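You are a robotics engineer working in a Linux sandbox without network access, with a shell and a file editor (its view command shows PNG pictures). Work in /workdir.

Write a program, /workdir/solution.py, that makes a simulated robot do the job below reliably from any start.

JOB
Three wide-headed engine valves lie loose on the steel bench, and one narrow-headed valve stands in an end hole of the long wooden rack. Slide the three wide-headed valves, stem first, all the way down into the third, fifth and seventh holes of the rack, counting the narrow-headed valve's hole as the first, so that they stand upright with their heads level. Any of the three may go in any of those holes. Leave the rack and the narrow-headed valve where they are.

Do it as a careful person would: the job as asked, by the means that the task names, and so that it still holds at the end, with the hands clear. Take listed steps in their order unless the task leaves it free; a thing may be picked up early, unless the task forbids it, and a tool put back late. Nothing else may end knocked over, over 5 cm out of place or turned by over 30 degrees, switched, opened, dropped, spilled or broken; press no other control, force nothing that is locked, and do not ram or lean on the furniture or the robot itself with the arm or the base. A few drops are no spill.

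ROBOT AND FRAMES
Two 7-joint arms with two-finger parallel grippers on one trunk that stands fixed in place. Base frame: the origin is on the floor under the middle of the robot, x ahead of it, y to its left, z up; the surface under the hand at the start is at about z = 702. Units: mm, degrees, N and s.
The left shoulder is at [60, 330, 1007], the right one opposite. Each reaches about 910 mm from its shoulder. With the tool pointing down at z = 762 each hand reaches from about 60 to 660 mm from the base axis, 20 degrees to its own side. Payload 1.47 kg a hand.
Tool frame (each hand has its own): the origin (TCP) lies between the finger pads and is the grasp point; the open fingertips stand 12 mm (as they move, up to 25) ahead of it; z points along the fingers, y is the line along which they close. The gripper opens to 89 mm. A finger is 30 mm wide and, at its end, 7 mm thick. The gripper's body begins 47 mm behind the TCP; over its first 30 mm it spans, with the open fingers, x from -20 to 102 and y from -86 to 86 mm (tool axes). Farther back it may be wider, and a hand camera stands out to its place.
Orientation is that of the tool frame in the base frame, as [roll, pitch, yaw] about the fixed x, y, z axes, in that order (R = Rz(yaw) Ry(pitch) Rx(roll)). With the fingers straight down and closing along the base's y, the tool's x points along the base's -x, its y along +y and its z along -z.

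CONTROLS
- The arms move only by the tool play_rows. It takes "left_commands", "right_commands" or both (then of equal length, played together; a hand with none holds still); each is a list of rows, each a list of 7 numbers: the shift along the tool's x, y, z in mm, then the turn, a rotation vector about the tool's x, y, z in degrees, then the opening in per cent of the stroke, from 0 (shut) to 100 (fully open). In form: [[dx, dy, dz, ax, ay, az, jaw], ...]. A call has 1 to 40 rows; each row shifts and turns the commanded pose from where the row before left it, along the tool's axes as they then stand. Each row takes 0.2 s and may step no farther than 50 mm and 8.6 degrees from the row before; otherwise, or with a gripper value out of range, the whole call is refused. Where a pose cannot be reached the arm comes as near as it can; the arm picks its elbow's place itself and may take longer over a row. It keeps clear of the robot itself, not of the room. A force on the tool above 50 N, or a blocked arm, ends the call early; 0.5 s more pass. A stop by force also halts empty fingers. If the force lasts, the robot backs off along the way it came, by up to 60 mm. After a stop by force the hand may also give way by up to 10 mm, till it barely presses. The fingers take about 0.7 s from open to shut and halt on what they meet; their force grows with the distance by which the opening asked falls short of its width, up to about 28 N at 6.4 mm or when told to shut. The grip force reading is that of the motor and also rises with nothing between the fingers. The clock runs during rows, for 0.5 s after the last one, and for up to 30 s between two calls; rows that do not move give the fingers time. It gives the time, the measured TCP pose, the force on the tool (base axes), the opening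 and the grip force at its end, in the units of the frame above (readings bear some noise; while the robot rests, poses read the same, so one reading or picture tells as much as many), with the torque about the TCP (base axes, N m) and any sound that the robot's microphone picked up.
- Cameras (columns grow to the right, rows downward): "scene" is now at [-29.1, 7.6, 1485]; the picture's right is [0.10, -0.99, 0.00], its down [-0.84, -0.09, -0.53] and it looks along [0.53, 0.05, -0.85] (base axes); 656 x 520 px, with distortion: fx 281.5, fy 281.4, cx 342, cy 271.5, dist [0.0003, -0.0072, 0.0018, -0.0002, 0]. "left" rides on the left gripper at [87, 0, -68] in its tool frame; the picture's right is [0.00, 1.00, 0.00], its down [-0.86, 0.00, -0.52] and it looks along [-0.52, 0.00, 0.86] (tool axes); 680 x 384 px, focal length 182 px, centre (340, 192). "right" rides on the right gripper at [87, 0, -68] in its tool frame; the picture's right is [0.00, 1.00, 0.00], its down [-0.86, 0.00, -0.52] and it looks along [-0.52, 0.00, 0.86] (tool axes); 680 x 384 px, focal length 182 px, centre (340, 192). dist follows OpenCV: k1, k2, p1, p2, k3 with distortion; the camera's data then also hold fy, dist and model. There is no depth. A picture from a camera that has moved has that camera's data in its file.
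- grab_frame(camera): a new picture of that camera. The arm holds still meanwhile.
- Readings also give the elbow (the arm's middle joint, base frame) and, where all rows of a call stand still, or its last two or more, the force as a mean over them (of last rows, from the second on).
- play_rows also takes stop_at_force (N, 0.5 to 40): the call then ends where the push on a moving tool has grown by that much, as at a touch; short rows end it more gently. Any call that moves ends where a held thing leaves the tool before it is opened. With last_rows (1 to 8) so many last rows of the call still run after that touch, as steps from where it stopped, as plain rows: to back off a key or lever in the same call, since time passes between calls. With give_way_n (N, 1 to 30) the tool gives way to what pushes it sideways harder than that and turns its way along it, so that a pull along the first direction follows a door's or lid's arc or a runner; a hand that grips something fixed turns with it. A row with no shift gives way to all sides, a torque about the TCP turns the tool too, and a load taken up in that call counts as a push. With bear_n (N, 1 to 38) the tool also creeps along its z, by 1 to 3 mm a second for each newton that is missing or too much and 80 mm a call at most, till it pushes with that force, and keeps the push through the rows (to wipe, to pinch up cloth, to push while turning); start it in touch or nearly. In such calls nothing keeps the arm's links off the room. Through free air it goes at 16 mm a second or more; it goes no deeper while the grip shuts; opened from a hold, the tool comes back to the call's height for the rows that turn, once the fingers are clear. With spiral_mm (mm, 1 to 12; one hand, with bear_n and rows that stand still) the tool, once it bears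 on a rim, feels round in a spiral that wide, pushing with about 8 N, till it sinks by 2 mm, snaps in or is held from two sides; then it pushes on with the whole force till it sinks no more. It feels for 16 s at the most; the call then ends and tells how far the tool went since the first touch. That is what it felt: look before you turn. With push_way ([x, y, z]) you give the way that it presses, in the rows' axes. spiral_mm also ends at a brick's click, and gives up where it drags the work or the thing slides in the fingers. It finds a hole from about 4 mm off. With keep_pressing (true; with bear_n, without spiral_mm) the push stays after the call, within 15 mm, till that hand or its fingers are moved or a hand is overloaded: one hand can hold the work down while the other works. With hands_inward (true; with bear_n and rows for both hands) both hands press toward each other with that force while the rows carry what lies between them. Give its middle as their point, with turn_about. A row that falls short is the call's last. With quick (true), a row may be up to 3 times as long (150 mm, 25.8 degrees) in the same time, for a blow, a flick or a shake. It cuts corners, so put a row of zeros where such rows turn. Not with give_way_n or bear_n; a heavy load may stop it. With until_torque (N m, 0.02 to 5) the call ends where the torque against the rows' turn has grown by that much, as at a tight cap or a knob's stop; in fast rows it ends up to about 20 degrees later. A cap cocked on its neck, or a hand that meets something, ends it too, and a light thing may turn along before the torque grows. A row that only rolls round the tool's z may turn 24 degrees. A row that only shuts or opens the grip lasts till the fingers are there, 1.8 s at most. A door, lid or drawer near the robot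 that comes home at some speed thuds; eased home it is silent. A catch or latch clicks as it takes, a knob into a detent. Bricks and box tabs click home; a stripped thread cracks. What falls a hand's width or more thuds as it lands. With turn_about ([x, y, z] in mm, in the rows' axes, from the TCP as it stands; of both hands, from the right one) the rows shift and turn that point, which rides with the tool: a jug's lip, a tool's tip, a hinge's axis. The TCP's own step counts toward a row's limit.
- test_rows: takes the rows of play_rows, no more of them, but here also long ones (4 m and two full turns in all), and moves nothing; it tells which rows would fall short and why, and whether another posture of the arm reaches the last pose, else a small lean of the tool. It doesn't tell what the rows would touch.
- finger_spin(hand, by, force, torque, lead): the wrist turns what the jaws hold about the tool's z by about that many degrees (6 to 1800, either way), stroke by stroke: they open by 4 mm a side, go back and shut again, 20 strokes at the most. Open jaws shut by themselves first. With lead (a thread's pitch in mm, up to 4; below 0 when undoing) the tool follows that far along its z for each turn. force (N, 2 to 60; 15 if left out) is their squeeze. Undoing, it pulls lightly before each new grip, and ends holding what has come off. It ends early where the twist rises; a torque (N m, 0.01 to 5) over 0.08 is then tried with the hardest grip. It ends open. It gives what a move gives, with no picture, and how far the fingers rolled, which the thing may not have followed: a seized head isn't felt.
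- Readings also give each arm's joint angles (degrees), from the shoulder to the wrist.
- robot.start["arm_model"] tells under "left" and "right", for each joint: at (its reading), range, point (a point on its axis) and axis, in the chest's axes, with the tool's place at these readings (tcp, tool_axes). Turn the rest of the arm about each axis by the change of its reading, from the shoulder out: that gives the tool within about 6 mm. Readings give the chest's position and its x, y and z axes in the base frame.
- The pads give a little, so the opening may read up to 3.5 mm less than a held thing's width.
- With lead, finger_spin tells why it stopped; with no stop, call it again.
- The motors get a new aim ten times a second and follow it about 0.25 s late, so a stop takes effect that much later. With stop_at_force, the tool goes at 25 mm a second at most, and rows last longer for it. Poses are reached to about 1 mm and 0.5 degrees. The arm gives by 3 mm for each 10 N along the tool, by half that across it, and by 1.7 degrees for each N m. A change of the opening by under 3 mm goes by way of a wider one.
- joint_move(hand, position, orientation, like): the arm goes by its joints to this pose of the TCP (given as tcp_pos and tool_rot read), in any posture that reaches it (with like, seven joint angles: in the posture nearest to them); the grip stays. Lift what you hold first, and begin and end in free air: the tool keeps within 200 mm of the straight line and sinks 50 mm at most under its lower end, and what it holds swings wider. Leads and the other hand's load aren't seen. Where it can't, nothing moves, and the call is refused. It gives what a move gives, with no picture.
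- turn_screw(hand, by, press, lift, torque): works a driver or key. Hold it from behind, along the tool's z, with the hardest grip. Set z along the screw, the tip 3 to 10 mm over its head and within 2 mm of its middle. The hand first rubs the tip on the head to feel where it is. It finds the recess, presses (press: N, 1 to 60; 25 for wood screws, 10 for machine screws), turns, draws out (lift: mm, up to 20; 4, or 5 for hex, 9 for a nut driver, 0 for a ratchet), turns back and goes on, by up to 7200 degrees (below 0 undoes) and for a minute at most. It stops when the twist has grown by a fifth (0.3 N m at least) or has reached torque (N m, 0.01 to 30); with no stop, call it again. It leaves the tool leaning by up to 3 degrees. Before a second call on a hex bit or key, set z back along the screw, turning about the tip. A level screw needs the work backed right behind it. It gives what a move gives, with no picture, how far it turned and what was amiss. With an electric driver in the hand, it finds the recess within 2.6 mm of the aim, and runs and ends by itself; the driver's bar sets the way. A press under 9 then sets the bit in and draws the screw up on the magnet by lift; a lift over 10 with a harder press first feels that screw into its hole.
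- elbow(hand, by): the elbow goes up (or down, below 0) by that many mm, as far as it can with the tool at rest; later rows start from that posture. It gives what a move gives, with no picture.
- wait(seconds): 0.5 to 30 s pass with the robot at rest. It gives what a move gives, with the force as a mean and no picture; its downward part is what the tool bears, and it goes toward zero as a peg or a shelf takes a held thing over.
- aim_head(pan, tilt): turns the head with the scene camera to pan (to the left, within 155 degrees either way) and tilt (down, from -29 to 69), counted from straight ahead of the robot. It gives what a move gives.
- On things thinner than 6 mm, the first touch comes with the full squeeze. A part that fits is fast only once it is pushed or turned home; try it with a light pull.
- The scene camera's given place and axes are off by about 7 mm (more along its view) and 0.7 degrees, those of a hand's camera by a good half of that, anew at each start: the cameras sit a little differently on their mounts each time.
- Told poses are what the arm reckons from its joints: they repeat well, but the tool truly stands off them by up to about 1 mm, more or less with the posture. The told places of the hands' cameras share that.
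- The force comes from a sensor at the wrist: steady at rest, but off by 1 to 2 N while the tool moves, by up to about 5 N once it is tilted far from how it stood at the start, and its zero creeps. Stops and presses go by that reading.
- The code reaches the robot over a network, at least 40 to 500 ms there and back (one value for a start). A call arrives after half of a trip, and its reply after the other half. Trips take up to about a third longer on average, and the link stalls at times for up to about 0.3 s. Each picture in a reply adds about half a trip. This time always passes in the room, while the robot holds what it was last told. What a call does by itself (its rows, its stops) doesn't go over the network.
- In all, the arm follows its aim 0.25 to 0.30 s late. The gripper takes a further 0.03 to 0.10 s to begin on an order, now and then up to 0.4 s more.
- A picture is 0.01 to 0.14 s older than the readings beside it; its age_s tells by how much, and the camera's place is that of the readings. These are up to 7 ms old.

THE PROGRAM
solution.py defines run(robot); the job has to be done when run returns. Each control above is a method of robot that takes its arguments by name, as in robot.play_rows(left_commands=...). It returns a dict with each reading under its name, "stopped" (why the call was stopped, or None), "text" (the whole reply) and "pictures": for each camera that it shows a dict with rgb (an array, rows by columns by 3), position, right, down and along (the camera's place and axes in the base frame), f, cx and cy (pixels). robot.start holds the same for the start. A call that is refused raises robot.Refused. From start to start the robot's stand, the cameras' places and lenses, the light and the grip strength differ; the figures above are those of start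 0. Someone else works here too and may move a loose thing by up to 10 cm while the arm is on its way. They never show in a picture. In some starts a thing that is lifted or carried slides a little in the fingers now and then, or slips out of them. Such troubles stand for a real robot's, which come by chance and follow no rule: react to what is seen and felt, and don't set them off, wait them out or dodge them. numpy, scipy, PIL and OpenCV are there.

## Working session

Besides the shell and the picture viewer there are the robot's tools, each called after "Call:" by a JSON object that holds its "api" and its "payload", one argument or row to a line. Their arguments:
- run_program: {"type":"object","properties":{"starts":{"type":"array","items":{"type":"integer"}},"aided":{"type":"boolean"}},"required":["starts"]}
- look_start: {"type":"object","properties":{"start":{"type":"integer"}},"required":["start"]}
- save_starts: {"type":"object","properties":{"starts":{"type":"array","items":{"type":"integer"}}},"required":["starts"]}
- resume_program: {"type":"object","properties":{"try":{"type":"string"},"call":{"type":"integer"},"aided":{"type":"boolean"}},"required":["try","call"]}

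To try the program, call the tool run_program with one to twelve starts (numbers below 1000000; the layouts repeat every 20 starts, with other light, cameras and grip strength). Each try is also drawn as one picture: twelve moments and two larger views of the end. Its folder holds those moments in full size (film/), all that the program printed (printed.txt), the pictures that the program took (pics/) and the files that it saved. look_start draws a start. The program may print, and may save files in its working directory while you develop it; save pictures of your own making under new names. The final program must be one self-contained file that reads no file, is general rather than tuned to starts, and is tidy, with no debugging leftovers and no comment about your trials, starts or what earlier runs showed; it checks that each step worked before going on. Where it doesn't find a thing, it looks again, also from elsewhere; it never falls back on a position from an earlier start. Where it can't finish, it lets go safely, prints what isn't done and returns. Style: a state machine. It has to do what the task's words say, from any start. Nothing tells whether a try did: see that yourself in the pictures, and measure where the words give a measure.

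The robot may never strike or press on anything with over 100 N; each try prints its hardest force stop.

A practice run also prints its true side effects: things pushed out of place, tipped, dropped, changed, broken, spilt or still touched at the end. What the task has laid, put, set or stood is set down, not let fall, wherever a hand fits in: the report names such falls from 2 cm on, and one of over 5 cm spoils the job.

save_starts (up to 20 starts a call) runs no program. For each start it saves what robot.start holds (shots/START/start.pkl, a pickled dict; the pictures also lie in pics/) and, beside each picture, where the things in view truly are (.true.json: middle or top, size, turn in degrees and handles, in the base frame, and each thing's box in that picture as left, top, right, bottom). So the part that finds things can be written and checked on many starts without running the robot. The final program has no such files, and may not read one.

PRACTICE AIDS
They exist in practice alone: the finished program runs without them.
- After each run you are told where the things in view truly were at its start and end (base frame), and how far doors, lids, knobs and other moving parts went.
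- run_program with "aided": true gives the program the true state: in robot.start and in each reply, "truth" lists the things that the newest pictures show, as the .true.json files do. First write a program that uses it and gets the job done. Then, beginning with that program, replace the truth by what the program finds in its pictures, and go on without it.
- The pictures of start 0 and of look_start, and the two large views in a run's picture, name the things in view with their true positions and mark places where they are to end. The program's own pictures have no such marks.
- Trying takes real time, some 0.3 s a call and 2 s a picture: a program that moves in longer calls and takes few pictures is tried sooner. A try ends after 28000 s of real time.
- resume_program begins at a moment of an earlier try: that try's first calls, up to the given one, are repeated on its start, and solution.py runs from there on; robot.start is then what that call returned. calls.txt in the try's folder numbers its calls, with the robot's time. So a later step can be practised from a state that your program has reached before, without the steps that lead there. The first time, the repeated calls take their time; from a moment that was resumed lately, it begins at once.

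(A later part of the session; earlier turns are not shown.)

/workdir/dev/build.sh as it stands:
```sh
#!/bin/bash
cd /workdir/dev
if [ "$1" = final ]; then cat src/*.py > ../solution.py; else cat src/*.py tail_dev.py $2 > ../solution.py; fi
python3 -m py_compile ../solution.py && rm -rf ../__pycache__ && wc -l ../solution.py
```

```bash
cd /workdir/dev; cat src/70_plan.py; cat tail_dev.py
```

```text
# ---------------------------------------------------------------- planning the hand's way

GRASP_JAW = 36.0
LOW_CLEARANCE = 17.0  # Of valve and hand over the bench while the valve is turned.
HOVER = 25.0  # Of the tip over the rack.
BEFORE_RACK = 125.0  # How far from the holes a valve is turned upright or laid down.
LOOK_HEIGHT = 75.0  # Over the grasp, for the last look.
OVERHEAD = 175.0  # Over the bench, where open fingers clear the standing valves.
WAY_DOWN, BACK_OFF = 145.0, 55.0  # Straight ways of the hand to a grasp and from a seat.


@dataclass
class Grasp:
    """How the hand takes a loose valve."""
    valve: Valve
    roll: float
    jaw: float
    pose: Pose

    @classmethod
    def by_stem(cls, valve, roll, jaw, at, camera_side):
        """`at` counts from the face; the camera is on the head's side at 0, the tip's at 180."""
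        flat = Valve.lying((0, 0), 0, 0)
        pose = Pose(flat.at(at), hold_axes(camera_side, 0, roll))
        lowest = pose.to_base(hand_points(jaw / 100 * FULL_OPENING))[:, 2].min()
        pose = pose.shifted(pose.axes[:, 2] * (1.5 - lowest) / pose.axes[2, 2])
        return cls(flat, roll, jaw, pose).moved_to(valve)

    @classmethod
    def by_head(cls, valve, roll, camera_side):
        """The fingers pinch the head from its face and its back, and stay off the stem."""
        axes = valve.frame.axes @ turn([roll, 0, 0]) @ turn([0, 0, camera_side])
        origin = valve.at(4.5) - axes[:, 2] * (FINGERS_AHEAD + HEAD_RADIUS / 2 - 1)
        return cls(valve, roll, GRASP_JAW, Pose(origin, axes))

    def moved_to(self, valve):
        start, end = self.valve.frame, valve.frame
        pose = Pose(end.to_base(start.to_local(self.pose.origin)),
                    end.axes @ start.axes.T @ self.pose.axes)
        return replace(self, valve=valve, pose=pose)

    @property
    def held(self):
        return self.valve.to_local(self.pose)

    def above(self, distance):
        return self.pose.shifted(-self.pose.axes[:, 2] * distance)

    def room(self, obstacles):
        """How far the hand keeps from the obstacles on its way down."""
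        way_down = [self.above(distance) for distance in np.linspace(0, WAY_DOWN, 13)]
        return clearance(hand_points(self.jaw / 100 * FULL_OPENING), way_down, obstacles)


def between_fingers(valve):
    """Where shutting fingers draw a valve that is given in the tool frame."""
    return Valve(valve.face * (1, 0, 1), unit(valve.axis * (1, 0, 1)))


def raising_path(grasp, swing, spot, sign, bench):
    """Poses that swing a gripped valve alongside the rack at `spot`, roll the hand round
    the stem till level fingers point at the rack, and turn the head up over them. While
    the valve could fall out of the fingers, it stays flat and close over the bench."""
    held, heading = grasp.held, grasp.valve.heading
    points = np.vstack([held.surface(), hand_points(2 * STEM_RADIUS)])
    stages = np.array([(*grasp.valve.at(GRIP_AT)[:2], heading, grasp.roll, 0),
                       (*spot[:2], heading + swing, sign * 20, 0),
                       (*spot[:2], heading + swing, sign * LYING_TILT, 0),
                       (*spot[:2], heading + swing, sign * LYING_TILT, -sign * 90)])
    places = [stages[0]]
    for start, end in zip(stages, stages[1:]):
        count = int(np.linalg.norm((end - start) / (20, 20, 8, 8, 8))) + 1
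        places += list(np.linspace(start, end, count + 1)[1:])
    poses = []
    for x, y, heading, roll, spin in places:
        axes = hold_axes(heading, 0, roll) @ turn([0, 0, spin])
        origin = np.array([x, y, 0]) - axes @ held.at(GRIP_AT)
        origin[2] = bench + LOW_CLEARANCE - (points @ axes[2]).min()
        poses.append(Pose(origin, axes))
    return poses


def upright_at(tool, held, tip):
    """The tool pose, turned least from `tool`, in which a held valve is upright on `tip`."""
    axis = tool.axes @ held.axis
    axes = turn(unit(np.cross(axis, -UP) + 1e-12) * held.to_base(tool).tilt) @ tool.axes
    return Pose(tip - axes @ held.tip, axes)


def carrying_path(tool, held, rack, number, obstacles):
    """Poses that take an upright valve up a slope to over a hole, as low as it is free."""
    over = rack.hole(number) + UP * HOVER
    for lift in (0, 30, 60):
        slope = np.linspace(tool.to_base(held.tip) + UP * lift, over + rack.front * 45, 8)
        poses = [upright_at(tool, held, tip) for tip in (*slope, over)]
        if clearance(held.surface(), poses, obstacles) > 10:
            break
    return poses


def backed_off(tool):
    return tool.shifted(-unit(tool.axes[:, 2] * (1, 1, 0)) * BACK_OFF)


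def clearance(points, poses, obstacles):
    """Least distance from the obstacles of points that ride with the tool."""
    cloud = np.vstack([pose.to_base(points) for pose in poses])
    return min(obstacle.distance(cloud).min() for obstacle in obstacles)


def grasps_of(valve, direct):
    """Grasps, the plainest first. A direct one serves to put the valve in its hole; any
    other only to move it into the open."""
    if direct:
        fingers = [(0, GRASP_JAW), (0, 24), (12, 22), (-12, 22), (22, 20), (-22, 20)]
        places = [(GRIP_AT, 0)] if valve.lies_on_bench else []
    else:
        fingers = [(0, GRASP_JAW), (0, 24), *product((15, -15, 28, -28, 40, -40), [19])]
        places = list(product((50, 68, 32, 85, 100), (180, 0)))
    for how, where in product(fingers, places):
        grasp = Grasp.by_stem(valve, *how, *where)
        if grasp.held.at(where[0])[2] < FINGERS_AHEAD - 5:
            yield grasp
    if valve.tilt > 70 and not direct:
        for roll, camera_side in product((0, 15, -15, 28, -28), (90, -90)):
            yield Grasp.by_head(valve, roll, camera_side)


def find_grasp(valve, obstacles, direct):
    """The first grasp with ample room for the hand, else the one with most, or None."""
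    best, most_room = None, 4 if direct else 0
    for grasp in grasps_of(valve, direct):
        room = grasp.room(obstacles)
        if room > (4 if direct else 7):
            return grasp
        if room > most_room:
            best, most_room = grasp, room
    return best


def overhead_of(valve, rack, standing):
    """A tool pose over a valve from which the standing ones hide least of it. Its face is
    in sight if it can be."""
    def free_sight(pose):
        lines = np.linspace(pose.to_base(CAMERA_AT), valve.at(np.linspace(0, VALVE_LENGTH, 8)), 40)
        return min(HEAD_RADIUS / 2, *(other.distance(lines).min() for other in standing))

    origin = np.append(valve.at(GRIP_AT)[:2], rack.bench + OVERHEAD)
    return max((Pose(origin, hold_axes(valve.heading + swing))
                for swing in (0, 45, -45, 90, -90, 180)), key=free_sight)


def turns_by_ease(grasp, rack, sign):
    """Swings and spots for turning a valve upright, the easiest for that arm first."""
    along = direction(rack.heading)
    beside = (grasp.valve.at(GRIP_AT) - rack.pose.origin) @ along
    asides = (np.clip(beside, -200, 200), *range(-200, 201, 50))
    options = []
    for slant, aside, nearer, long_way in product((15, 25), asides, (0, 15, 30), (False, True)):
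        heading = heading_of(rack.front) - sign * slant
        swing = wrapped(heading - sign * 90 - grasp.valve.heading)
        swing -= long_way * np.sign(swing) * 360
        spot = rack.pose.origin + (BEFORE_RACK - nearer) * rack.front + aside * along
        wrist = spot + UP * 120 + direction(heading) * WRIST_BEHIND
        cramped = max(360 - np.linalg.norm(wrist - SHOULDER * (1, sign, 1)), 0)
        if -215 < sign * swing < 165:
            cost = (abs(swing) / 10 + slant / 2 + abs(aside - beside) / 12 + nearer / 5
                    + cramped / 3)
            options.append((cost, swing, spot))
    return [option[1:] for option in sorted(options, key=lambda option: option[0])]


def is_free(grasp, poses, obstacles):
    """Whether valve and hand keep clear in these poses, or as clear as in the grasp."""
    return all(clearance(points, poses, obstacles)
               > min(clearance(points, [grasp.pose], obstacles) - 1, 4)
               for points in (grasp.held.surface(), hand_points(2 * STEM_RADIUS)))


def ways_to_hole(grasp, rack, number, sign, obstacles):
    """Free ways from a grasp to the valve's seat. Each is the raising path, and the poses
    by which to test the arm's reach."""
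    for swing, spot in turns_by_ease(grasp, rack, sign):
        path = raising_path(grasp, swing, spot, sign, rack.bench)
        carry = carrying_path(path[-1], grasp.held, rack, number, obstacles)
        seat = carry[-1].shifted(-UP * (HOVER + HOLE_DEPTH))
        if (is_free(grasp, path, obstacles)
                and clearance(hand_points(2 * STEM_RADIUS), [*carry, seat], obstacles) > 4):
            yield path, [grasp.pose, *path[::2], path[-1], *carry[::4], seat, backed_off(seat)]


def moving_path(grasp, target, lift):
    """Poses that lift a gripped valve and take it to where it hovers over `target`."""
    start, swing = grasp.valve, wrapped(target.heading - grasp.valve.heading)
    poses = []
    for share in np.linspace(0, 1, 16):
        middle = start.middle + (target.middle - start.middle) * (share, share, share ** 2)
        valve = Valve.about(middle + UP * lift, start.heading + swing * share ** 2,
                            start.tilt + (target.tilt - start.tilt) * share ** 2)
        poses.append(grasp.moved_to(valve).pose)
    return poses


def ways_into_open(grasp, rack, obstacles):
    """Free ways that lay a valve before the rack, where a direct grasp has ample room.
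    Each is the moving path with its end on the bench, and the poses to test."""
    start, along = grasp.valve, direction(rack.heading)

    def effort(valve):
        return (np.linalg.norm(valve.middle - start.middle)
                + abs(wrapped(valve.heading - start.heading))
                + 0.9 * abs(wrapped(valve.heading - heading_of(-rack.front))))

    def suits(valve):
        return (not valve.is_near(start, 50, 60) and grasp.moved_to(valve).room(obstacles) > 8
                and Grasp.by_stem(valve, 0, GRASP_JAW, GRIP_AT, 0).room(obstacles) > 15)

    places = [Valve.lying(rack.pose.origin + BEFORE_RACK * rack.front + aside * along,
                          start.heading + swing, rack.bench)
              for swing, aside in product(range(-140, 141, 35), range(-180, 181, 40))]
    ends = map(grasp.moved_to, islice(filter(suits, sorted(places, key=effort)), 12))
    for lift, end in product((10, 30, 70, 165), ends):
        path = moving_path(grasp, end.valve, lift)
        if is_free(grasp, path, obstacles):
            yield [*path, end.pose], [grasp.pose, *path[::3], end.pose, end.above(LOOK_HEIGHT)]


# ======== development harness ========
import pickle, time, builtins, traceback
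_LOGF = open('log.txt', 'w')
def _log(*a): builtins.print(*a, file=_LOGF, flush=True)
class _Proxy:
    def __init__(s, r): s._r = r; s.last = r.start; s.pics = []; s.state = ''; s.truth = r.start.get('truth'); s.job = None
    def __getattr__(s, k):
        f = getattr(s._r, k)
        if k not in ('play_rows', 'joint_move', 'grab_frame', 'test_rows', 'aim_head'): return f
        def call(**kw):
            try: r = f(**kw)
            except s._r.Refused as e:
                _log('   REFUSED', k, str(e)[:200]); raise
            if r.get('truth'): s.truth = r['truth']
            if k == 'grab_frame':
                cam = kw['camera']; j = s.job
                s.pics.append(dict(tag=s.state, cam=cam, pic=r['pictures'][cam], state={a: b for a, b in s.last.items() if a not in ('pictures', 'arm_model')},
                                   reply={a: b for a, b in r.items() if a != 'pictures'}, mount=j.arm and j.arm.mount,
                                   rack=j.rack and (j.rack.x, j.rack.y, j.rack.heading, j.rack.bench), held=j.held and (j.held.face, j.held.axis), number=j.number))
            elif k == 'test_rows':
                if 'fall short' in r['text']: _log('   test:', r['text'][:110].replace('\n', ' '))
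            else:
                s.last = r
                if r['stopped']:
                    h = s.job.arm.side
                    _log('   stop:', r['stopped'][:90], r[h + '_tcp_pos'], r[h + '_ft_force'])
            return r
        return call
def run(robot):
    np.set_printoptions(precision=1, suppress=True, linewidth=200)
    P = _Proxy(robot); job = Job(P); P.job = job
    def near(p):
        vs = [t for t in (P.truth or []) if t['name'] == 'inlet valve']
        if not vs: return ''
        t = min(vs, key=lambda t: np.linalg.norm(t['centre'] - p)); return f"true {t['centre']} t{t['tilt']}"
    def wrap(name):
        f = getattr(job, name)
        def g():
            P.state = name; t = time.process_time(); n0 = len(P.pics)
            try:
                if name in HOOKS: HOOKS[name](job)
                r = f()
            except (Trouble, robot.Refused) as e:
                _log(f"{P.last['clock']:.0f} {name} TROUBLE {str(e)[:100]} pics {n0}-{len(P.pics)-1}")
                if 'short' in str(e): _log('      ', job.arm.pose.origin, job.arm.reading[job.arm.side + '_joint angles'], job.arm.reading['text'][:200].replace('\n', ' '))
                raise
            a = job.arm; x = ''
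            if name == 'calibrate': x = f'{a.side} rack {job.rack.x:.1f} {job.rack.y:.1f} {job.rack.heading:.1f} {job.rack.bench:.1f} mount {a.mount}'
            if name == 'survey': x = f'filled {sorted(job.filled)} lying ' + ' '.join(f'{v.middle[:2]}h{v.heading:.0f}'+(f't{v.tilt:.0f}' if abs(v.tilt-82.7)>1 else '') for v in job.lying)
            if name == 'inspect' and job.grasp: x = f'{job.valve.middle[:2]} h{job.valve.heading:.0f} t{job.valve.tilt:.0f} {'direct' if job.direct else 'INDIRECT'} {'HEAD ' if abs(job.grasp.held.axis[1]) > .9 else ''}roll {job.grasp.roll} jaw {job.grasp.jaw} hole {job.number} {near(job.valve.middle)}'
            if name in ('take', 'carry', 'align', 'insert') and job.held:
                v = job.held.to_base(a.pose); x = f'face {job.held.face} tip {job.held.tip} mid {v.middle} tilt {v.tilt:.1f} {near(v.middle)}'
                if name == 'align': x += f' mouth {job.mouth[:2]} off {(job.mouth-job.rack.hole(job.number))[:2]}'
            if name in ('turn_upright', 'insert'): x += f" J {np.round(a.reading[a.side + '_joint angles']).astype(int)}"
            if name == 'release': x = near(job.rack.seated(job.number).middle)
            if (name, r) not in (('choose', State.INSPECT), ('plan', State.GRASP)):
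                _log(f"{P.last['clock']:.0f} {name}>{r.name} p{n0}-{len(P.pics)-1} cpu{time.process_time()-t:.0f} {x}")
            return r
        setattr(job, name, g)
    for name in STATES: wrap(name)
    try: job.run()
    except Exception:
        _log(traceback.format_exc()); builtins.print('CRASH')
    finally: pickle.dump(P.pics, open('log.pkl', 'wb'))
STATES = 'locate calibrate survey choose inspect plan take move_into_open turn_upright carry align insert release reseat recover'.split()
HOOKS = {}
```

```bash
cd /workdir/dev; cat src/80_job.py
```

```text
# ---------------------------------------------------------------- the job

MOST_TROUBLES, MOST_MOVES = 14, 8


class State(Enum):
    LOCATE = auto()  # Find the rack roughly.
    CALIBRATE = auto()  # Measure the rack and the working hand's camera from three sides.
    SURVEY = auto()  # See which holes are filled and where valves lie.
    CHOOSE = auto()  # Pick a valve, a hole and an arm.
    INSPECT = auto()  # Look at the valve from close by.
    PLAN = auto()  # Find a free way for it that the arm can follow.
    GRASP = auto()
    MOVE = auto()  # Lay a valve that is hard to get at in the open.
    RAISE = auto()  # Turn the valve upright.
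    CARRY = auto()
    ALIGN = auto()  # Steer the tip over the hole.
    INSERT = auto()
    RELEASE = auto()
    RESEAT = auto()  # Take up a valve that leans in its hole.
    RECOVER = auto()  # Set down what is held and get clear.
    FINISH = auto()


class Job:
    def __init__(self, robot):
        self.robot = robot
        self.arms = [Arm(robot, "left"), Arm(robot, "right")]
        self.arm = None
        self.rack = None
        self.filled = set()
        self.lying = []
        self.passed_over = []  # Arms, kinds of grasp and valves for which no way was found.
        self.doubted = []  # Valves that a closer look or the fingers did not bear out.
        self.direct = True
        self.valve = self.number = self.grasp = self.path = None
        self.held = self.mouth = None
        self.misses = self.reseats = self.moves = self.vain_searches = 0
        self.troubles = []

    def run(self):
        handlers = {
            State.LOCATE: self.locate, State.CALIBRATE: self.calibrate,
            State.SURVEY: self.survey, State.CHOOSE: self.choose, State.INSPECT: self.inspect,
            State.PLAN: self.plan, State.GRASP: self.take, State.MOVE: self.move_into_open,
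            State.RAISE: self.turn_upright, State.CARRY: self.carry, State.ALIGN: self.align,
            State.INSERT: self.insert, State.RELEASE: self.release, State.RESEAT: self.reseat,
            State.RECOVER: self.recover}
        state = State.LOCATE
        while state is not State.FINISH:
            try:
                state = handlers[state]()
            except (Trouble, self.robot.Refused) as trouble:
                self.troubles.append(str(trouble))
                if state in (State.INSPECT, State.GRASP):
                    self.doubted.append(self.valve)
                hopeless = len(self.troubles) > MOST_TROUBLES + 2
                state = State.FINISH if hopeless else State.RECOVER
        self.finish()

    @property
    def bench(self):
        return self.rack.bench if self.rack else BENCH_Z

    @property
    def open_holes(self):
        return [number for number in WANTED_HOLES if number not in self.filled]

    @property
    def standing(self):
        return [self.rack.seated(number) for number in (1, *self.filled)]

    def obstacles(self, but):
        return [self.rack, *self.standing, *(valve for valve in self.lying if valve is not but)]

    # Looking round.

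    def locate(self):
        for arm in self.arms:
            arm.park(self.bench)
        for pan in np.roll((0, 30, -30), len(self.troubles)).tolist():
            self.robot.aim_head(pan=pan, tilt=55)
            view = View(self.robot.grab_frame(camera="scene")["pictures"]["scene"])
            rack = spot_rack(view, self.bench)
            if rack:
                self.rack = rack
                self.arm = min(self.arms, key=lambda arm: arm.sign * rack.y)
                self.arm.mount = None
                return State.CALIBRATE
        raise Trouble("the rack is nowhere to be seen")

    def look_from(self, ahead, aside, swing, pitch=0.0):
        """A picture from that far before the rack's middle and toward the arm's own side,
        with the hand swung round from facing the rack."""
        front, sign = self.rack.front, self.arm.sign
        axes = hold_axes(heading_of(-front) + sign * swing, pitch)
        camera = self.rack.pose.origin + ahead * front + sign * aside * np.cross(front, UP)
        origin = np.append((camera - axes @ CAMERA_AT)[:2], self.bench + TRAVEL_HEIGHT)
        self.arm.travel(Pose(origin, axes))
        return self.arm.look()

    def calibrate(self):
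        self.arm.grip(100)
        aside = 25 * (len(self.troubles) % 3)
        views = [self.look_from(130, aside, 0)]
        self.rack = spot_rack(views[0], self.bench) or self.rack
        views += [self.look_from(20, -30, 90, 25), self.look_from(0, aside, 180)]
        fit = fit_rack(views, self.rack, ends=2, mount=np.zeros(6))
        if not fit:
            raise Trouble("the rack could not be measured")
        rack, mount = fit
        first, last = (max(face_over(view, rack, number, NARROW_FACE_RADIUS) for view in views)
                       for number in (1, HOLE_COUNT))
        if abs(first - last) < 0.2:
            raise Trouble("the narrow-headed valve was not seen")
        self.rack = rack if first > last else replace(rack, heading=rack.heading + 180)
        self.arm.mount = mount
        return State.SURVEY

    def follow_rack(self, view):
        """Take note if a picture from above shows the rack in another place."""
        fit = fit_rack([view], self.rack, ends=1)
        if not fit:
            rough = spot_rack(view, self.bench)
            fit = rough and fit_rack([view], rough, ends=2)
        if fit:
            rack = fit[0]
            if abs(wrapped(rack.heading - self.rack.heading)) > 90:
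                rack = replace(rack, heading=rack.heading + 180)
            if any(np.linalg.norm(rack.hole(n) - self.rack.hole(n)) > 4 for n in WANTED_HOLES):
                self.rack = rack

    def doubts(self, valve):
        return sum(same_stem(valve, other) for other in self.doubted)

    def see_lying(self, view, expected=None):
        """Scores and places of the loose valves in a picture."""
        return [(score, valve) for score, valve in find_lying(view, self.rack, expected)
                if not any(same_in_view(view, valve, other) for other in self.standing)]

    def survey(self):
        self.filled, self.lying, matches = set(), [], []
        for viewpoint in ((-5, 0, 180), (140, 0, 0), (10, 220, 180), (10, -220, 180),
                          (0, 100, 0), (0, -100, 0)):
            try:
                view = self.look_from(*viewpoint)
            except self.robot.Refused:
                continue
            self.follow_rack(view)
            self.filled |= {n for n in WANTED_HOLES if face_over(view, self.rack, n) > 0.55}
            matches += self.see_lying(view) if self.open_holes else []
            self.lying = agreed(matches)
            if sum(not self.doubts(valve) for valve in self.lying) >= len(self.open_holes):
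                break
        return State.CHOOSE if self.open_holes else State.FINISH

    def choose(self):
        handy = [valve for valve in self.lying if find_grasp(valve, self.obstacles(valve), True)]

        def effort(option):
            """Valves that are hard to get at are moved first, others as a last resort.
            A level hand has most room when it works across the body."""
            direct, arm, number, valve = option
            detour = 0 if direct else 1.5 if valve in handy else -0.5
            aside = arm.sign * self.rack.hole(number)[1]
            return (self.doubts(valve) + detour, direct and arm.failures, direct and aside > 0,
                    arm is not self.arm, aside, arm.sign * valve.middle[1])

        kinds = (True, False) if self.moves < MOST_MOVES else (True,)
        options = product(kinds, self.arms, self.open_holes, self.lying)
        for direct, arm, number, valve in sorted(options, key=effort):
            if any(how == (arm, direct) and same_stem(valve, known)
                   for how, known in self.passed_over):
                continue
            self.direct, self.valve, self.number = direct, valve, number
            self.grasp = find_grasp(valve, self.obstacles(valve), direct)
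            if self.grasp and arm is self.arm:
                return State.INSPECT
            if self.grasp:
                self.arm.park(self.bench)
                self.arm = arm
                return State.CALIBRATE if arm.mount is None else State.INSPECT
        self.passed_over = []
        self.vain_searches += 1
        raise Trouble("no loose valve was found that a hand can take")

    # Taking a valve.

    def pass_over(self):
        self.passed_over.append(((self.arm, self.direct), self.valve))
        self.arm.rise(self.bench)
        return State.CHOOSE

    @property
    def viewpoint(self):
        """The tool pose for a close look at the chosen valve."""
        if self.direct:
            return self.grasp.above(LOOK_HEIGHT)
        return overhead_of(self.valve, self.rack, self.standing)

    def inspect(self):
        arm = self.arm
        arm.grip(self.grasp.jaw if self.direct else 100)
        if not arm.go_over(self.viewpoint, self.bench):
            return self.pass_over()
        for _ in range(3):
            if not arm.reaches([self.viewpoint]):
                return self.pass_over()
            arm.follow([self.viewpoint], 35)
            seen = [valve for _, valve in self.see_lying(arm.look(), self.valve)
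                    if valve.is_near(self.valve, 30, 28)]
            if not seen:
                raise Trouble("the valve is no longer where it was seen")
            self.lying = [seen[0] if valve is self.valve else valve for valve in self.lying]
            self.valve = seen[0]
            self.grasp = find_grasp(self.valve, self.obstacles(self.valve), self.direct)
            if self.grasp is None:
                return self.pass_over()
            if arm.pose.is_near(self.viewpoint, 10, 8):
                break
        return State.PLAN

    def plan(self):
        arm, grasp, obstacles = self.arm, self.grasp, self.obstacles(self.valve)
        if self.direct:
            ways = ways_to_hole(grasp, self.rack, self.number, arm.sign, obstacles)
        elif arm.go_over(grasp.above(WAY_DOWN), self.bench):
            ways = ways_into_open(grasp, self.rack, obstacles)
        else:
            return self.pass_over()
        self.path = next((path for path, test in islice(ways, 16) if arm.reaches(test)), None)
        return State.GRASP if self.path else self.pass_over()

    def take(self):
        arm, grasp, valve = self.arm, self.grasp, self.valve
        arm.jaw = grasp.jaw
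        arm.follow([grasp.above(45 if self.direct else WAY_DOWN)])
        if arm.follow([grasp.above(6), grasp.pose], [5, 2], touch=4):
            if not arm.pose.is_near(grasp.pose, 7 if valve.lies_on_bench else 12, 4):
                raise Trouble("the fingers met something on their way down")
            arm.follow([arm.pose.shifted(UP * 3.5)])
        if self.direct:
            score, valve = match_face(arm.look(), valve, box_of((8, 8, 3), 1) @ grasp.pose.axes.T)
            if score < FAINT_FACE:
                raise Trouble("the valve is not between the fingers")
            self.held = between_fingers(valve.to_local(arm.pose))
        self.shut_fingers()
        self.misses = self.reseats = 0
        self.lying = [other for other in self.lying if other is not self.valve]
        return State.RAISE if self.direct else State.MOVE

    def shut_fingers(self):
        self.arm.grip(0)
        if not 5 < self.arm.opening < 11:
            self.arm.grip(GRASP_JAW + 20)
            raise Trouble("the fingers did not shut on the valve")

    def set_down(self, pose):
        """Lower the held valve onto the bench, open the fingers and lift them clear."""
        arm = self.arm
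        arm.follow([pose], 2, touch=4)
        arm.grip(self.grasp.jaw)
        self.held = None
        arm.follow([arm.pose.shifted(-arm.pose.axes[:, 2] * 45)], 15)

    def move_into_open(self):
        self.moves += 1
        self.passed_over = []
        self.arm.follow(self.path[:-1])
        self.set_down(self.path[-1])
        self.arm.rise(self.bench)
        return State.SURVEY

    def turn_upright(self):
        self.arm.follow(self.path)
        return State.CARRY

    # Putting it in.

    def see_held(self, view):
        """Measure the valve in the fingers anew. None if the picture doesn't show it."""
        tool = self.arm.pose
        valve = find_held(view, tool, self.held.to_base(tool))
        if valve:
            self.held = valve.to_local(tool)
        return valve

    def carry(self):
        arm = self.arm
        for _ in range(3):
            if self.see_held(arm.look()):
                arm.follow(carrying_path(arm.pose, self.held, self.rack, self.number,
                                         self.obstacles(self.valve)), 25)
                return State.ALIGN
            arm.follow([arm.pose.shifted(UP * 15 + self.rack.front * 8)])
        raise Trouble("the valve could not be seen in the fingers")

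    def align(self):
        arm, hole = self.arm, self.rack.hole(self.number)
        self.mouth = None
        for attempt in range(7):
            view = arm.look()
            valve = self.see_held(view)
            mouth = find_hole(view, hole, self.held.to_base(arm.pose))
            self.mouth = self.mouth if mouth is None else mouth
            if valve is None or self.mouth is None:
                # From aside and farther back, tip and hand hide less of the hole.
                aside = arm.pose.axes @ (0, 9 * (-1) ** attempt, -6 - 2 * attempt)
                tip = hole + aside * (1, 1, 0) + UP * HOVER
            elif max(np.linalg.norm((valve.tip - self.mouth)[:2]), valve.tilt) < 1.1 + attempt / 6:
                return State.INSERT
            else:
                tip = self.mouth + UP * HOVER
            arm.follow([upright_at(arm.pose, self.held, tip)], 10)
        raise Trouble("the tip could not be brought over the hole")

    def see_in_hole(self):
        return find_in_hole(self.arm.look(), self.held.to_base(self.arm.pose), self.mouth)

    def depth_of(self, valve):
        return self.mouth[2] - valve.tip[2]

    def insert(self):
        arm = self.arm
        depths, steps = (-6, 4, HOLE_DEPTH - 6, HOLE_DEPTH + 6), (4, 2, 4, 1.5)
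        for force in (4, 6, 8):
            reached = self.depth_of(self.held.to_base(arm.pose))
            legs = [(upright_at(arm.pose, self.held, self.mouth - UP * depth), step)
                    for depth, step in zip(depths, steps) if depth > reached + 1]
            if legs:
                arm.follow(*zip(*legs), touch=force)
            valve = self.see_in_hole()
            if valve is None:
                break
            if self.depth_of(valve) > HOLE_DEPTH - 4:
                self.held = valve.to_local(arm.pose)
                return State.RELEASE
            if self.depth_of(valve) < 5:
                break
            self.held = valve.to_local(arm.pose)
        self.lift_out()
        self.misses += 1
        if self.misses > 4:
            raise Trouble("the stem did not go down the hole")
        return State.ALIGN

    def lift_out(self):
        """Lift the held valve till its tip is over the rack."""
        lacking = self.rack.top + HOVER - self.arm.pose.to_base(self.held.tip)[2]
        if lacking > 0:
            self.arm.follow([self.arm.pose.shifted(UP * lacking)], 8)

    def release(self):
        arm = self.arm
        arm.grip(12, rows=6)  # The valve settles between fingers that are barely open.
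        arm.grip(GRASP_JAW, rows=4)
        valve = self.see_in_hole()
        seated = valve is not None and self.depth_of(valve) > HOLE_DEPTH - 4
        if seated and valve.tilt > 1.9 and self.reseats < 3:
            self.held = valve.to_local(arm.pose)
            return State.RESEAT
        self.held = None
        arm.follow([backed_off(arm.pose)], 15)
        arm.rise(self.bench)
        if not seated:
            raise Trouble("the valve was not seen standing in its hole")
        self.passed_over = []
        return State.SURVEY

    def reseat(self):
        """Take a valve that has tipped against its hole's wall, to put it in anew."""
        arm = self.arm
        self.reseats += 1
        shift = (self.held.at(GRIP_AT) - self.grasp.held.at(GRIP_AT)) * (1, 0, 1)
        arm.follow([arm.pose.shifted(arm.pose.axes @ shift)], 3)
        self.held = between_fingers(Valve(self.held.face - shift, self.held.axis))
        self.shut_fingers()
        self.lift_out()
        return State.ALIGN

    # Getting out of trouble.

    @property
    def over_rack(self):
        place = np.append(self.arm.pose.origin[:2], self.rack.top)
        return self.rack.distance(place) < 30

    def lay_down(self):
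        """Take the held valve back the way it came, and lay it on the bench."""
        arm = self.arm
        if self.direct and self.over_rack:
            self.lift_out()
            arm.follow([arm.pose.shifted(self.rack.front * BEFORE_RACK)])
        nearest = np.argmin([np.linalg.norm(turn_of(arm.pose.axes.T @ pose.axes))
                             + np.linalg.norm(arm.pose.origin - pose.origin) / 10
                             for pose in self.path])
        arm.follow([self.path[nearest].shifted(UP * 15), *self.path[nearest::-1]])
        self.set_down(self.grasp.pose)

    def recover(self):
        arm = self.arm
        if arm:
            if arm.holds:
                arm.failures += 1
                self.lay_down()
            elif self.held and arm.pose.axes[2, 0] > 0.9 and self.over_rack:
                arm.grip(GRASP_JAW)  # Level fingers would catch the head of a valve in its hole.
                arm.follow([backed_off(arm.pose)], 15)
            self.held = None
            arm.rise(self.bench)
        if len(self.troubles) > MOST_TROUBLES or self.vain_searches > 2:
            return State.FINISH
        return State.SURVEY if arm and arm.mount is not None else State.LOCATE

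    def finish(self):
        if self.open_holes:
            numbers = ", ".join(map(str, self.open_holes))
            print(f"Not done: no valve stands in hole {numbers}.", *self.troubles[-1:])
        else:
            print("Done: the three wide-headed valves stand in holes 3, 5 and 7.")


def run(robot):
    Job(robot).run()
```

```bash
cd /workdir/dev; ./build.sh dev; cat brief.py; cat story.py
```

```text
1672 ../solution.py
import sys,re,glob
for d in sorted(glob.glob(f'/workdir/runs/{sys.argv[1]}_start*'),key=lambda d:int(d.split('start')[1])):
    print('==',d.split('/')[-1]); nt=0
    for l in open(d+'/log.txt'):
        l=l.rstrip()
        if 'test:' in l: nt+=1; continue
        if nt: print(f'   ({nt} tests short)'); nt=0
        m=re.match(r'(\d+) (\w+)>(\w+) p(\d+)-(-?\d+)',l)
        if m:
            st,to,n=m[2],m[3],int(m[5])-int(m[4])+1
            normal={'locate':'CALIBRATE','inspect':'GRASP','take':'RAISE','turn_upright':'CARRY','carry':'ALIGN','align':'INSERT','insert':'RELEASE','recover':'SURVEY','choose':'FINISH','reseat':'ALIGN'}
            if normal.get(st)==to and n<=(2 if st=='align' else 1):
                f=re.search(r'face \[ *([-\d.]+) +[-\d.]+ +([-\d.]+)',l)
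                if st=='align' and f and (abs(float(f[1])-36)>2.5 or abs(float(f[2])-5)>3): print('   slid',l[:90])
                continue
            if st=='survey' and n==1 and 'h' in l and all(abs(int(h)-2)<4 for h in re.findall(r'\]h(-?\d+)',l)): continue
            if st=='release' and to=='SURVEY' and l.endswith('t0'): continue
        if 'the force on the tool changed' in l and re.search(r'80\d\.\d\]',l): continue
        print(l[:170])
import sys,re,pickle,glob
for d in sorted(glob.glob(f'/workdir/runs/{sys.argv[1]}*')):
    L=pickle.load(open(d+'/log.pkl','rb')); print('==',d[14:]); lines=open(d+'/log.txt').read().split('\n'); last=None
    for i,l in enumerate(lines):
        o=None
        if 'INDUCED' in l or 'slipped' in l:
            m=next((re.search(r'survey>\w+ p(\d+)',x) for x in lines[i:] if 'survey>' in x),None)
            vs=[(*[int(c) for c in t['centre']],t['tilt']) for t in L[int(m[1])]['reply'].get('truth',[]) if t['name']=='inlet valve' and not(770<t['centre'][2]<780 and t['tilt']<2)] if m else ''
            o=(l.strip()[:18] if 'IND' in l else l[:30]+' SLIP')+f' -> {vs}'
        elif 'TROUBLE' in l: o=l[:110]
        elif 'INDIRECT' in l or ('inspect>CHOOSE' in l): o=re.sub(r'cpu\d+ |true.*','',l)[:100]
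        elif re.search('plan>CHOOSE|move_into|release>|Error',l): o=re.sub(r'cpu\d+ ','',l)[:70]
        elif 'survey>' in l and len(sys.argv)>2: o=re.sub(r'cpu\d+ ','',l)[:130]
        if o: print('  ',o)
```

Call:
{"api": "run_program", "payload": {
  "starts": [106,107,108,109,110,111]
}}

```text
start 106: the program ran to its end; ended at 292 s after 156 calls; force stops 0; side effects: none; picture: runs/024_start106/film.png
truly, at the start (base frame, mm): inlet valve middle [354.0, 67.0, 714.0], turned -64.0 degrees; rack hole 3 top [480.0, 20.0, 710.0], turned 180.0 degrees; inlet valve middle [354.0, -53.0, 714.0], turned -64.0 degrees; rack hole 5 top [480.0, -76.0, 710.0], turned 180.0 degrees; inlet valve middle [354.0, -173.0, 714.0], turned -64.0 degrees; rack hole 7 top [480.0, -172.0, 710.0], turned 180.0 degrees; exhaust valve middle [480.0, 116.0, 775.0], turned 180.0 degrees; cam bearing cap middle [568.0, 151.0, 713.0], turned -179.0 degrees; cam bearing cap middle [563.0, 109.0, 713.0], turned 179.0 degrees; cream rag middle [752.0, -221.0, 838.0], its own corners [[763.0, -170.0, 820.0], [694.0, -195.0, 843.0], [739.0, -261.0, 815.0], [801.0, -225.0, 834.0]], 53% lying open; cam bearing cap middle [565.0, 193.0, 713.0], turned -178.0 degrees; valve stem seal middle [534.0, 246.0, 712.0], turned 180.0 degrees; wooden valve rack middle [480.0, -52.0, 727.0], turned 180.0 degrees; cam bearing cap middle [567.0, 67.0, 713.0], turned 179.0 degrees; valve stem seal middle [565.0, 246.0, 712.0], turned 180.0 degrees; valve stem seal middle [549.0, 270.0, 712.0], turned 180.0 degrees
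truly, at the end (base frame, mm): inlet valve middle [480.0, 19.0, 775.0], turned -95.0 degrees; rack hole 3 top [480.0, 20.0, 710.0], turned 180.0 degrees; inlet valve middle [481.0, -77.0, 775.0], turned 147.0 degrees; inlet valve middle [480.0, -173.0, 775.0], turned 143.0 degrees; rack hole 7 top [480.0, -172.0, 710.0], turned 180.0 degrees; exhaust valve middle [480.0, 116.0, 775.0], turned 180.0 degrees; wooden valve rack middle [480.0, -52.0, 727.0], turned 180.0 degrees; wire brush middle [530.0, 475.0, 722.0], turned -90.0 degrees; cam bearing cap middle [565.0, 25.0, 713.0], turned 180.0 degrees; cam bearing cap middle [567.0, 67.0, 713.0], turned 179.0 degrees; cam bearing cap middle [563.0, 109.0, 713.0], turned 179.0 degrees; valve stem seal middle [534.0, 294.0, 712.0], turned 180.0 degrees; paint brush middle [600.0, 480.0, 710.0], turned -88.0 degrees; valve stem seal middle [565.0, 294.0, 712.0], turned 180.0 degrees; valve stem seal middle [549.0, 270.0, 712.0], turned 180.0 degrees; cam bearing cap middle [568.0, 151.0, 713.0], turned -179.0 degrees
truly, parts that move: second valve guide slides from 0 (shut) to 1 (open) mm: 0 at the start, 0 to 0 on the way, 0 at the end; third valve guide slides from 0 (shut) to 1 (open) mm: 0 at the start, 0 to 0 on the way, 0 at the end; fourth valve guide slides from 0 (shut) to 1 (open) mm: 0 at the start, 0 to 0 on the way, 0 at the end; fifth valve guide slides from 0 (shut) to 1 (open) mm: 0 at the start, 0 to 0 on the way, 0 at the end
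Done: the three wide-headed valves stand in holes 3, 5 and 7.

start 107: the program ran to its end; ended at 349 s after 171 calls; force stops 0; side effects: none; picture: runs/024_start107/film.png
truly, at the start (base frame, mm): inlet valve middle [404.0, 167.0, 714.0], turned -64.0 degrees; rack hole 3 top [530.0, 120.0, 710.0], turned 180.0 degrees; inlet valve middle [404.0, 47.0, 714.0], turned -64.0 degrees; rack hole 5 top [530.0, 24.0, 710.0], turned 180.0 degrees; inlet valve middle [404.0, -73.0, 714.0], turned -64.0 degrees; rack hole 7 top [530.0, -72.0, 710.0], turned 180.0 degrees; exhaust valve middle [530.0, 216.0, 775.0], turned 180.0 degrees; cam bearing cap middle [615.0, 293.0, 713.0], turned -178.0 degrees; cam bearing cap middle [618.0, 251.0, 713.0], turned -179.0 degrees; valve stem seal middle [584.0, 346.0, 712.0], turned 180.0 degrees; valve stem seal middle [615.0, 346.0, 712.0], turned 180.0 degrees; cam bearing cap middle [613.0, 209.0, 713.0], turned 179.0 degrees; valve stem seal middle [646.0, 346.0, 712.0], turned 180.0 degrees; valve stem seal middle [599.0, 370.0, 712.0], turned 180.0 degrees; valve stem seal middle [631.0, 370.0, 712.0], turned 180.0 degrees; seal tray middle [615.0, 370.0, 709.0], turned 180.0 degrees
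truly, at the end (base frame, mm): inlet valve middle [529.0, 121.0, 775.0], turned 180.0 degrees; rack hole 3 top [530.0, 120.0, 710.0], turned 180.0 degrees; inlet valve middle [530.0, 24.0, 775.0], turned 177.0 degrees; inlet valve middle [529.0, -72.0, 775.0], turned 151.0 degrees; rack hole 7 top [530.0, -72.0, 710.0], turned 180.0 degrees; exhaust valve middle [530.0, 216.0, 775.0], turned 180.0 degrees; wooden valve rack middle [530.0, 48.0, 727.0], turned 180.0 degrees; cam bearing cap middle [615.0, 125.0, 713.0], turned 180.0 degrees; cam bearing cap middle [617.0, 167.0, 713.0], turned 179.0 degrees; cam bearing cap middle [613.0, 209.0, 713.0], turned 179.0 degrees; valve stem seal middle [584.0, 394.0, 712.0], turned 180.0 degrees; wire brush middle [580.0, 575.0, 722.0], turned -90.0 degrees; valve stem seal middle [584.0, 346.0, 712.0], turned 180.0 degrees; valve stem seal middle [599.0, 370.0, 712.0], turned 180.0 degrees; valve stem seal middle [615.0, 394.0, 712.0], turned 180.0 degrees; cam bearing cap middle [618.0, 251.0, 713.0], turned -179.0 degrees
truly, parts that move: second valve guide slides from 0 (shut) to 1 (open) mm: 0 at the start, 0 to 0 on the way, 0 at the end; third valve guide slides from 0 (shut) to 1 (open) mm: 0 at the start, 0 to 0 on the way, 0 at the end; fourth valve guide slides from 0 (shut) to 1 (open) mm: 0 at the start, 0 to 0 on the way, 0 at the end
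Done: the three wide-headed valves stand in holes 3, 5 and 7.

start 108: the program ran to its end; ended at 1348 s after 503 calls; force stops 6, the hardest at 69 N; side effects: none; picture: runs/024_start108/film.png
truly, at the start (base frame, mm): inlet valve middle [354.0, 117.0, 714.0], turned -64.0 degrees; rack hole 3 top [480.0, 70.0, 710.0], turned 180.0 degrees; inlet valve middle [354.0, -3.0, 714.0], turned -64.0 degrees; rack hole 5 top [480.0, -26.0, 710.0], turned 180.0 degrees; inlet valve middle [354.0, -123.0, 714.0], turned -64.0 degrees; rack hole 7 top [480.0, -122.0, 710.0], turned 180.0 degrees; exhaust valve middle [480.0, 166.0, 775.0], turned 180.0 degrees; wooden valve rack middle [480.0, -2.0, 727.0], turned 180.0 degrees; cam bearing cap middle [563.0, 159.0, 713.0], turned 179.0 degrees; cam bearing cap middle [568.0, 201.0, 713.0], turned -179.0 degrees; cam bearing cap middle [566.0, 243.0, 713.0], turned -178.0 degrees; valve stem seal middle [534.0, 296.0, 712.0], turned 180.0 degrees; cam bearing cap middle [567.0, 117.0, 713.0], turned 179.0 degrees; valve stem seal middle [565.0, 296.0, 712.0], turned 180.0 degrees; cream rag middle [752.0, -171.0, 838.0], its own corners [[763.0, -120.0, 820.0], [694.0, -145.0, 843.0], [739.0, -211.0, 815.0], [801.0, -175.0, 834.0]], 53% lying open; valve stem seal middle [549.0, 320.0, 712.0], turned 180.0 degrees
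truly, at the end (base frame, mm): 
truly, parts that move: fourth valve guide slides from 0 (shut) to 1 (open) mm: 0 at the start, 0 to 0 on the way, 0 at the end; second valve guide slides from 0 (shut) to 1 (open) mm: 0 at the start, 0 to 0 on the way, 0 at the end; third valve guide slides from 0 (shut) to 1 (open) mm: 0 at the start, 0 to 0 on the way, 0 at the end; fifth valve guide slides from 0 (shut) to 1 (open) mm: 0 at the start, 0 to 0 on the way, 0 at the end; sixth valve guide slides from 0 (shut) to 1 (open) mm: 0 at the start, 0 to 0 on the way, 0 at the end
Not done: no valve stands in hole 3. the valve is no longer where it was seen

start 109: the program ran to its end; ended at 221 s after 119 calls; force stops 0; side effects: none; picture: runs/024_start109/film.png
truly, at the start (base frame, mm): inlet valve middle [354.0, 67.0, 714.0], turned -64.0 degrees; rack hole 3 top [480.0, 20.0, 710.0], turned 180.0 degrees; inlet valve middle [354.0, -53.0, 714.0], turned -64.0 degrees; rack hole 5 top [480.0, -76.0, 710.0], turned 180.0 degrees; inlet valve middle [354.0, -173.0, 714.0], turned -64.0 degrees; rack hole 7 top [480.0, -172.0, 710.0], turned 180.0 degrees; exhaust valve middle [480.0, 116.0, 775.0], turned 180.0 degrees; cam bearing cap middle [563.0, 109.0, 713.0], turned 179.0 degrees; cam bearing cap middle [567.0, 67.0, 713.0], turned 179.0 degrees; cam bearing cap middle [568.0, 151.0, 713.0], turned -179.0 degrees; cam bearing cap middle [565.0, 25.0, 713.0], turned 180.0 degrees; cam bearing cap middle [565.0, 193.0, 713.0], turned -178.0 degrees; wooden valve rack middle [480.0, -52.0, 727.0], turned 180.0 degrees; valve stem seal middle [534.0, 246.0, 712.0], turned 180.0 degrees; valve stem seal middle [565.0, 246.0, 712.0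], turned 180.0 degrees; spring retainer middle [670.0, 92.0, 710.0], turned 180.0 degrees
truly, at the end (base frame, mm): inlet valve middle [480.0, 20.0, 775.0], turned 179.0 degrees; rack hole 3 top [480.0, 20.0, 710.0], turned 180.0 degrees; inlet valve middle [480.0, -77.0, 775.0], turned 147.0 degrees; inlet valve middle [480.0, -172.0, 775.0], turned 149.0 degrees; rack hole 7 top [480.0, -172.0, 710.0], turned 180.0 degrees; exhaust valve middle [480.0, 116.0, 775.0], turned 180.0 degrees; wooden valve rack middle [480.0, -52.0, 727.0], turned 180.0 degrees; wire brush middle [530.0, 475.0, 722.0], turned -90.0 degrees; cam bearing cap middle [565.0, 25.0, 713.0], turned 180.0 degrees; cam bearing cap middle [567.0, 67.0, 713.0], turned 179.0 degrees; cam bearing cap middle [563.0, 109.0, 713.0], turned 179.0 degrees; valve stem seal middle [534.0, 294.0, 712.0], turned 180.0 degrees; paint brush middle [600.0, 480.0, 710.0], turned -88.0 degrees; valve stem seal middle [565.0, 294.0, 712.0], turned 180.0 degrees; valve stem seal middle [549.0, 270.0, 712.0], turned 180.0 degrees; cam bearing cap middle [568.0, 151.0, 713.0], turned -179.0 degrees
truly, parts that move: second valve guide slides from 0 (shut) to 1 (open) mm: 0 at the start, 0 to 0 on the way, 0 at the end; third valve guide slides from 0 (shut) to 1 (open) mm: 0 at the start, 0 to 0 on the way, 0 at the end; fourth valve guide slides from 0 (shut) to 1 (open) mm: 0 at the start, 0 to 0 on the way, 0 at the end; fifth valve guide slides from 0 (shut) to 1 (open) mm: 0 at the start, 0 to 0 on the way, 0 at the end; sixth valve guide slides from 0 (shut) to 1 (open) mm: 0 at the start, 0 to 0 on the way, 0 at the end
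Done: the three wide-headed valves stand in holes 3, 5 and 7.

start 110: the program ran to its end; ended at 243 s after 119 calls; force stops 0; side effects: none; picture: runs/024_start110/film.png
truly, at the start (base frame, mm): inlet valve middle [404.0, 167.0, 714.0], turned -64.0 degrees; rack hole 3 top [530.0, 120.0, 710.0], turned 180.0 degrees; inlet valve middle [404.0, 47.0, 714.0], turned -64.0 degrees; rack hole 5 top [530.0, 24.0, 710.0], turned 180.0 degrees; inlet valve middle [404.0, -73.0, 714.0], turned -64.0 degrees; rack hole 7 top [530.0, -72.0, 710.0], turned 180.0 degrees; exhaust valve middle [530.0, 216.0, 775.0], turned 180.0 degrees; cream rag middle [802.0, -121.0, 838.0], its own corners [[813.0, -70.0, 820.0], [744.0, -95.0, 843.0], [789.0, -161.0, 815.0], [851.0, -125.0, 834.0]], 53% lying open; second valve guide middle [832.0, -169.0, 839.0], slid to 0.0 (shut 0.0, open 1.0); third valve guide middle [837.0, -218.0, 839.0], slid to 0.0 (shut 0.0, open 1.0); valve stem seal middle [584.0, 346.0, 712.0], turned 180.0 degrees; wooden valve rack middle [530.0, 48.0, 727.0], turned 180.0 degrees; cam bearing cap middle [616.0, 293.0, 713.0], turned -178.0 degrees; valve stem seal middle [615.0, 346.0, 712.0], turned 180.0 degrees; valve stem seal middle [599.0, 370.0, 712.0], turned 180.0 degrees; valve stem seal middle [584.0, 394.0, 712.0], turned 180.0 degrees
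truly, at the end (base frame, mm): inlet valve middle [531.0, 119.0, 775.0], turned 179.0 degrees; rack hole 3 top [530.0, 120.0, 710.0], turned 180.0 degrees; inlet valve middle [531.0, 23.0, 775.0], turned 179.0 degrees; rack hole 5 top [530.0, 24.0, 710.0], turned 180.0 degrees; inlet valve middle [531.0, -72.0, 775.0], turned 147.0 degrees; rack hole 7 top [530.0, -72.0, 710.0], turned 180.0 degrees; exhaust valve middle [530.0, 216.0, 775.0], turned 180.0 degrees; wooden valve rack middle [530.0, 48.0, 727.0], turned 180.0 degrees; cam bearing cap middle [615.0, 125.0, 713.0], turned 180.0 degrees; cam bearing cap middle [617.0, 167.0, 713.0], turned 179.0 degrees; cam bearing cap middle [613.0, 209.0, 713.0], turned 179.0 degrees; cam bearing cap middle [618.0, 251.0, 713.0], turned -179.0 degrees; wire hook middle [610.0, -525.0, 704.0], turned -155.0 degrees; cam bearing cap middle [616.0, 293.0, 713.0], turned -178.0 degrees; spring retainer middle [720.0, 192.0, 710.0], turned 180.0 degrees; cream rag middle [802.0, -121.0, 838.0], its own corners [[813.0, -70.0, 820.0], [744.0, -95.0, 843.0], [789.0, -161.0, 815.0], [851.0, -125.0, 834.0]], 53% lying open
truly, parts that move: second valve guide slides from 0 (shut) to 1 (open) mm: 0 at the start, 0 to 0 on the way, 0 at the end; third valve guide slides from 0 (shut) to 1 (open) mm: 0 at the start, 0 to 0 on the way, 0 at the end; fourth valve guide slides from 0 (shut) to 1 (open) mm: 0 at the start, 0 to 0 on the way, 0 at the end; fifth valve guide slides from 0 (shut) to 1 (open) mm: 0 at the start, 0 to 0 on the way, 0 at the end
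Done: the three wide-headed valves stand in holes 3, 5 and 7.

start 111: the program ran to its end; ended at 295 s after 154 calls; force stops 0; side effects: none; picture: runs/024_start111/film.png
truly, at the start (base frame, mm): inlet valve middle [354.0, 117.0, 714.0], turned -64.0 degrees; rack hole 3 top [480.0, 70.0, 710.0], turned 180.0 degrees; inlet valve middle [354.0, -3.0, 714.0], turned -64.0 degrees; rack hole 5 top [480.0, -26.0, 710.0], turned 180.0 degrees; inlet valve middle [354.0, -123.0, 714.0], turned -64.0 degrees; rack hole 7 top [480.0, -122.0, 710.0], turned 180.0 degrees; exhaust valve middle [480.0, 166.0, 775.0], turned 180.0 degrees; wooden valve rack middle [480.0, -2.0, 727.0], turned 180.0 degrees; cam bearing cap middle [563.0, 159.0, 713.0], turned 179.0 degrees; cam bearing cap middle [567.0, 117.0, 713.0], turned 179.0 degrees; cam bearing cap middle [565.0, 75.0, 713.0], turned 180.0 degrees; cam bearing cap middle [568.0, 201.0, 713.0], turned -179.0 degrees; cam bearing cap middle [566.0, 243.0, 713.0], turned -178.0 degrees; valve stem seal middle [534.0, 296.0, 712.0], turned 180.0 degrees; cream rag middle [752.0, -171.0, 838.0], its own corners [[763.0, -120.0, 820.0], [694.0, -145.0, 843.0], [739.0, -211.0, 815.0], [801.0, -175.0, 834.0]], 53% lying open; valve stem seal middle [565.0, 296.0, 712.0], turned 180.0 degrees
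truly, at the end (base frame, mm): inlet valve middle [480.0, 71.0, 775.0], turned -179.0 degrees; rack hole 3 top [480.0, 70.0, 710.0], turned 180.0 degrees; inlet valve middle [480.0, -28.0, 775.0], turned 148.0 degrees; rack hole 5 top [480.0, -26.0, 710.0], turned 180.0 degrees; inlet valve middle [481.0, -124.0, 775.0], turned 148.0 degrees; rack hole 7 top [480.0, -122.0, 710.0], turned 180.0 degrees; exhaust valve middle [480.0, 166.0, 775.0], turned 180.0 degrees; wooden valve rack middle [480.0, -2.0, 727.0], turned 180.0 degrees; wire brush middle [530.0, 525.0, 722.0], turned -90.0 degrees; cam bearing cap middle [565.0, 75.0, 713.0], turned 180.0 degrees; cam bearing cap middle [567.0, 117.0, 713.0], turned 179.0 degrees; valve stem seal middle [534.0, 344.0, 712.0], turned 180.0 degrees; cam bearing cap middle [563.0, 159.0, 713.0], turned 179.0 degrees; valve stem seal middle [549.0, 320.0, 712.0], turned 180.0 degrees; valve stem seal middle [565.0, 344.0, 712.0], turned 180.0 degrees; valve stem seal middle [534.0, 296.0, 712.0], turned 180.0 degrees
truly, parts that move: second valve guide slides from 0 (shut) to 1 (open) mm: 0 at the start, 0 to 0 on the way, 0 at the end; fifth valve guide slides from 0 (shut) to 1 (open) mm: 0 at the start, 0 to 0 on the way, 0 at the end; fourth valve guide slides from 0 (shut) to 1 (open) mm: 0 at the start, 0 to 0 on the way, 0 at the end; third valve guide slides from 0 (shut) to 1 (open) mm: 0 at the start, 0 to 0 on the way, 0 at the end
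Done: the three wide-headed valves stand in holes 3, 5 and 7.
```

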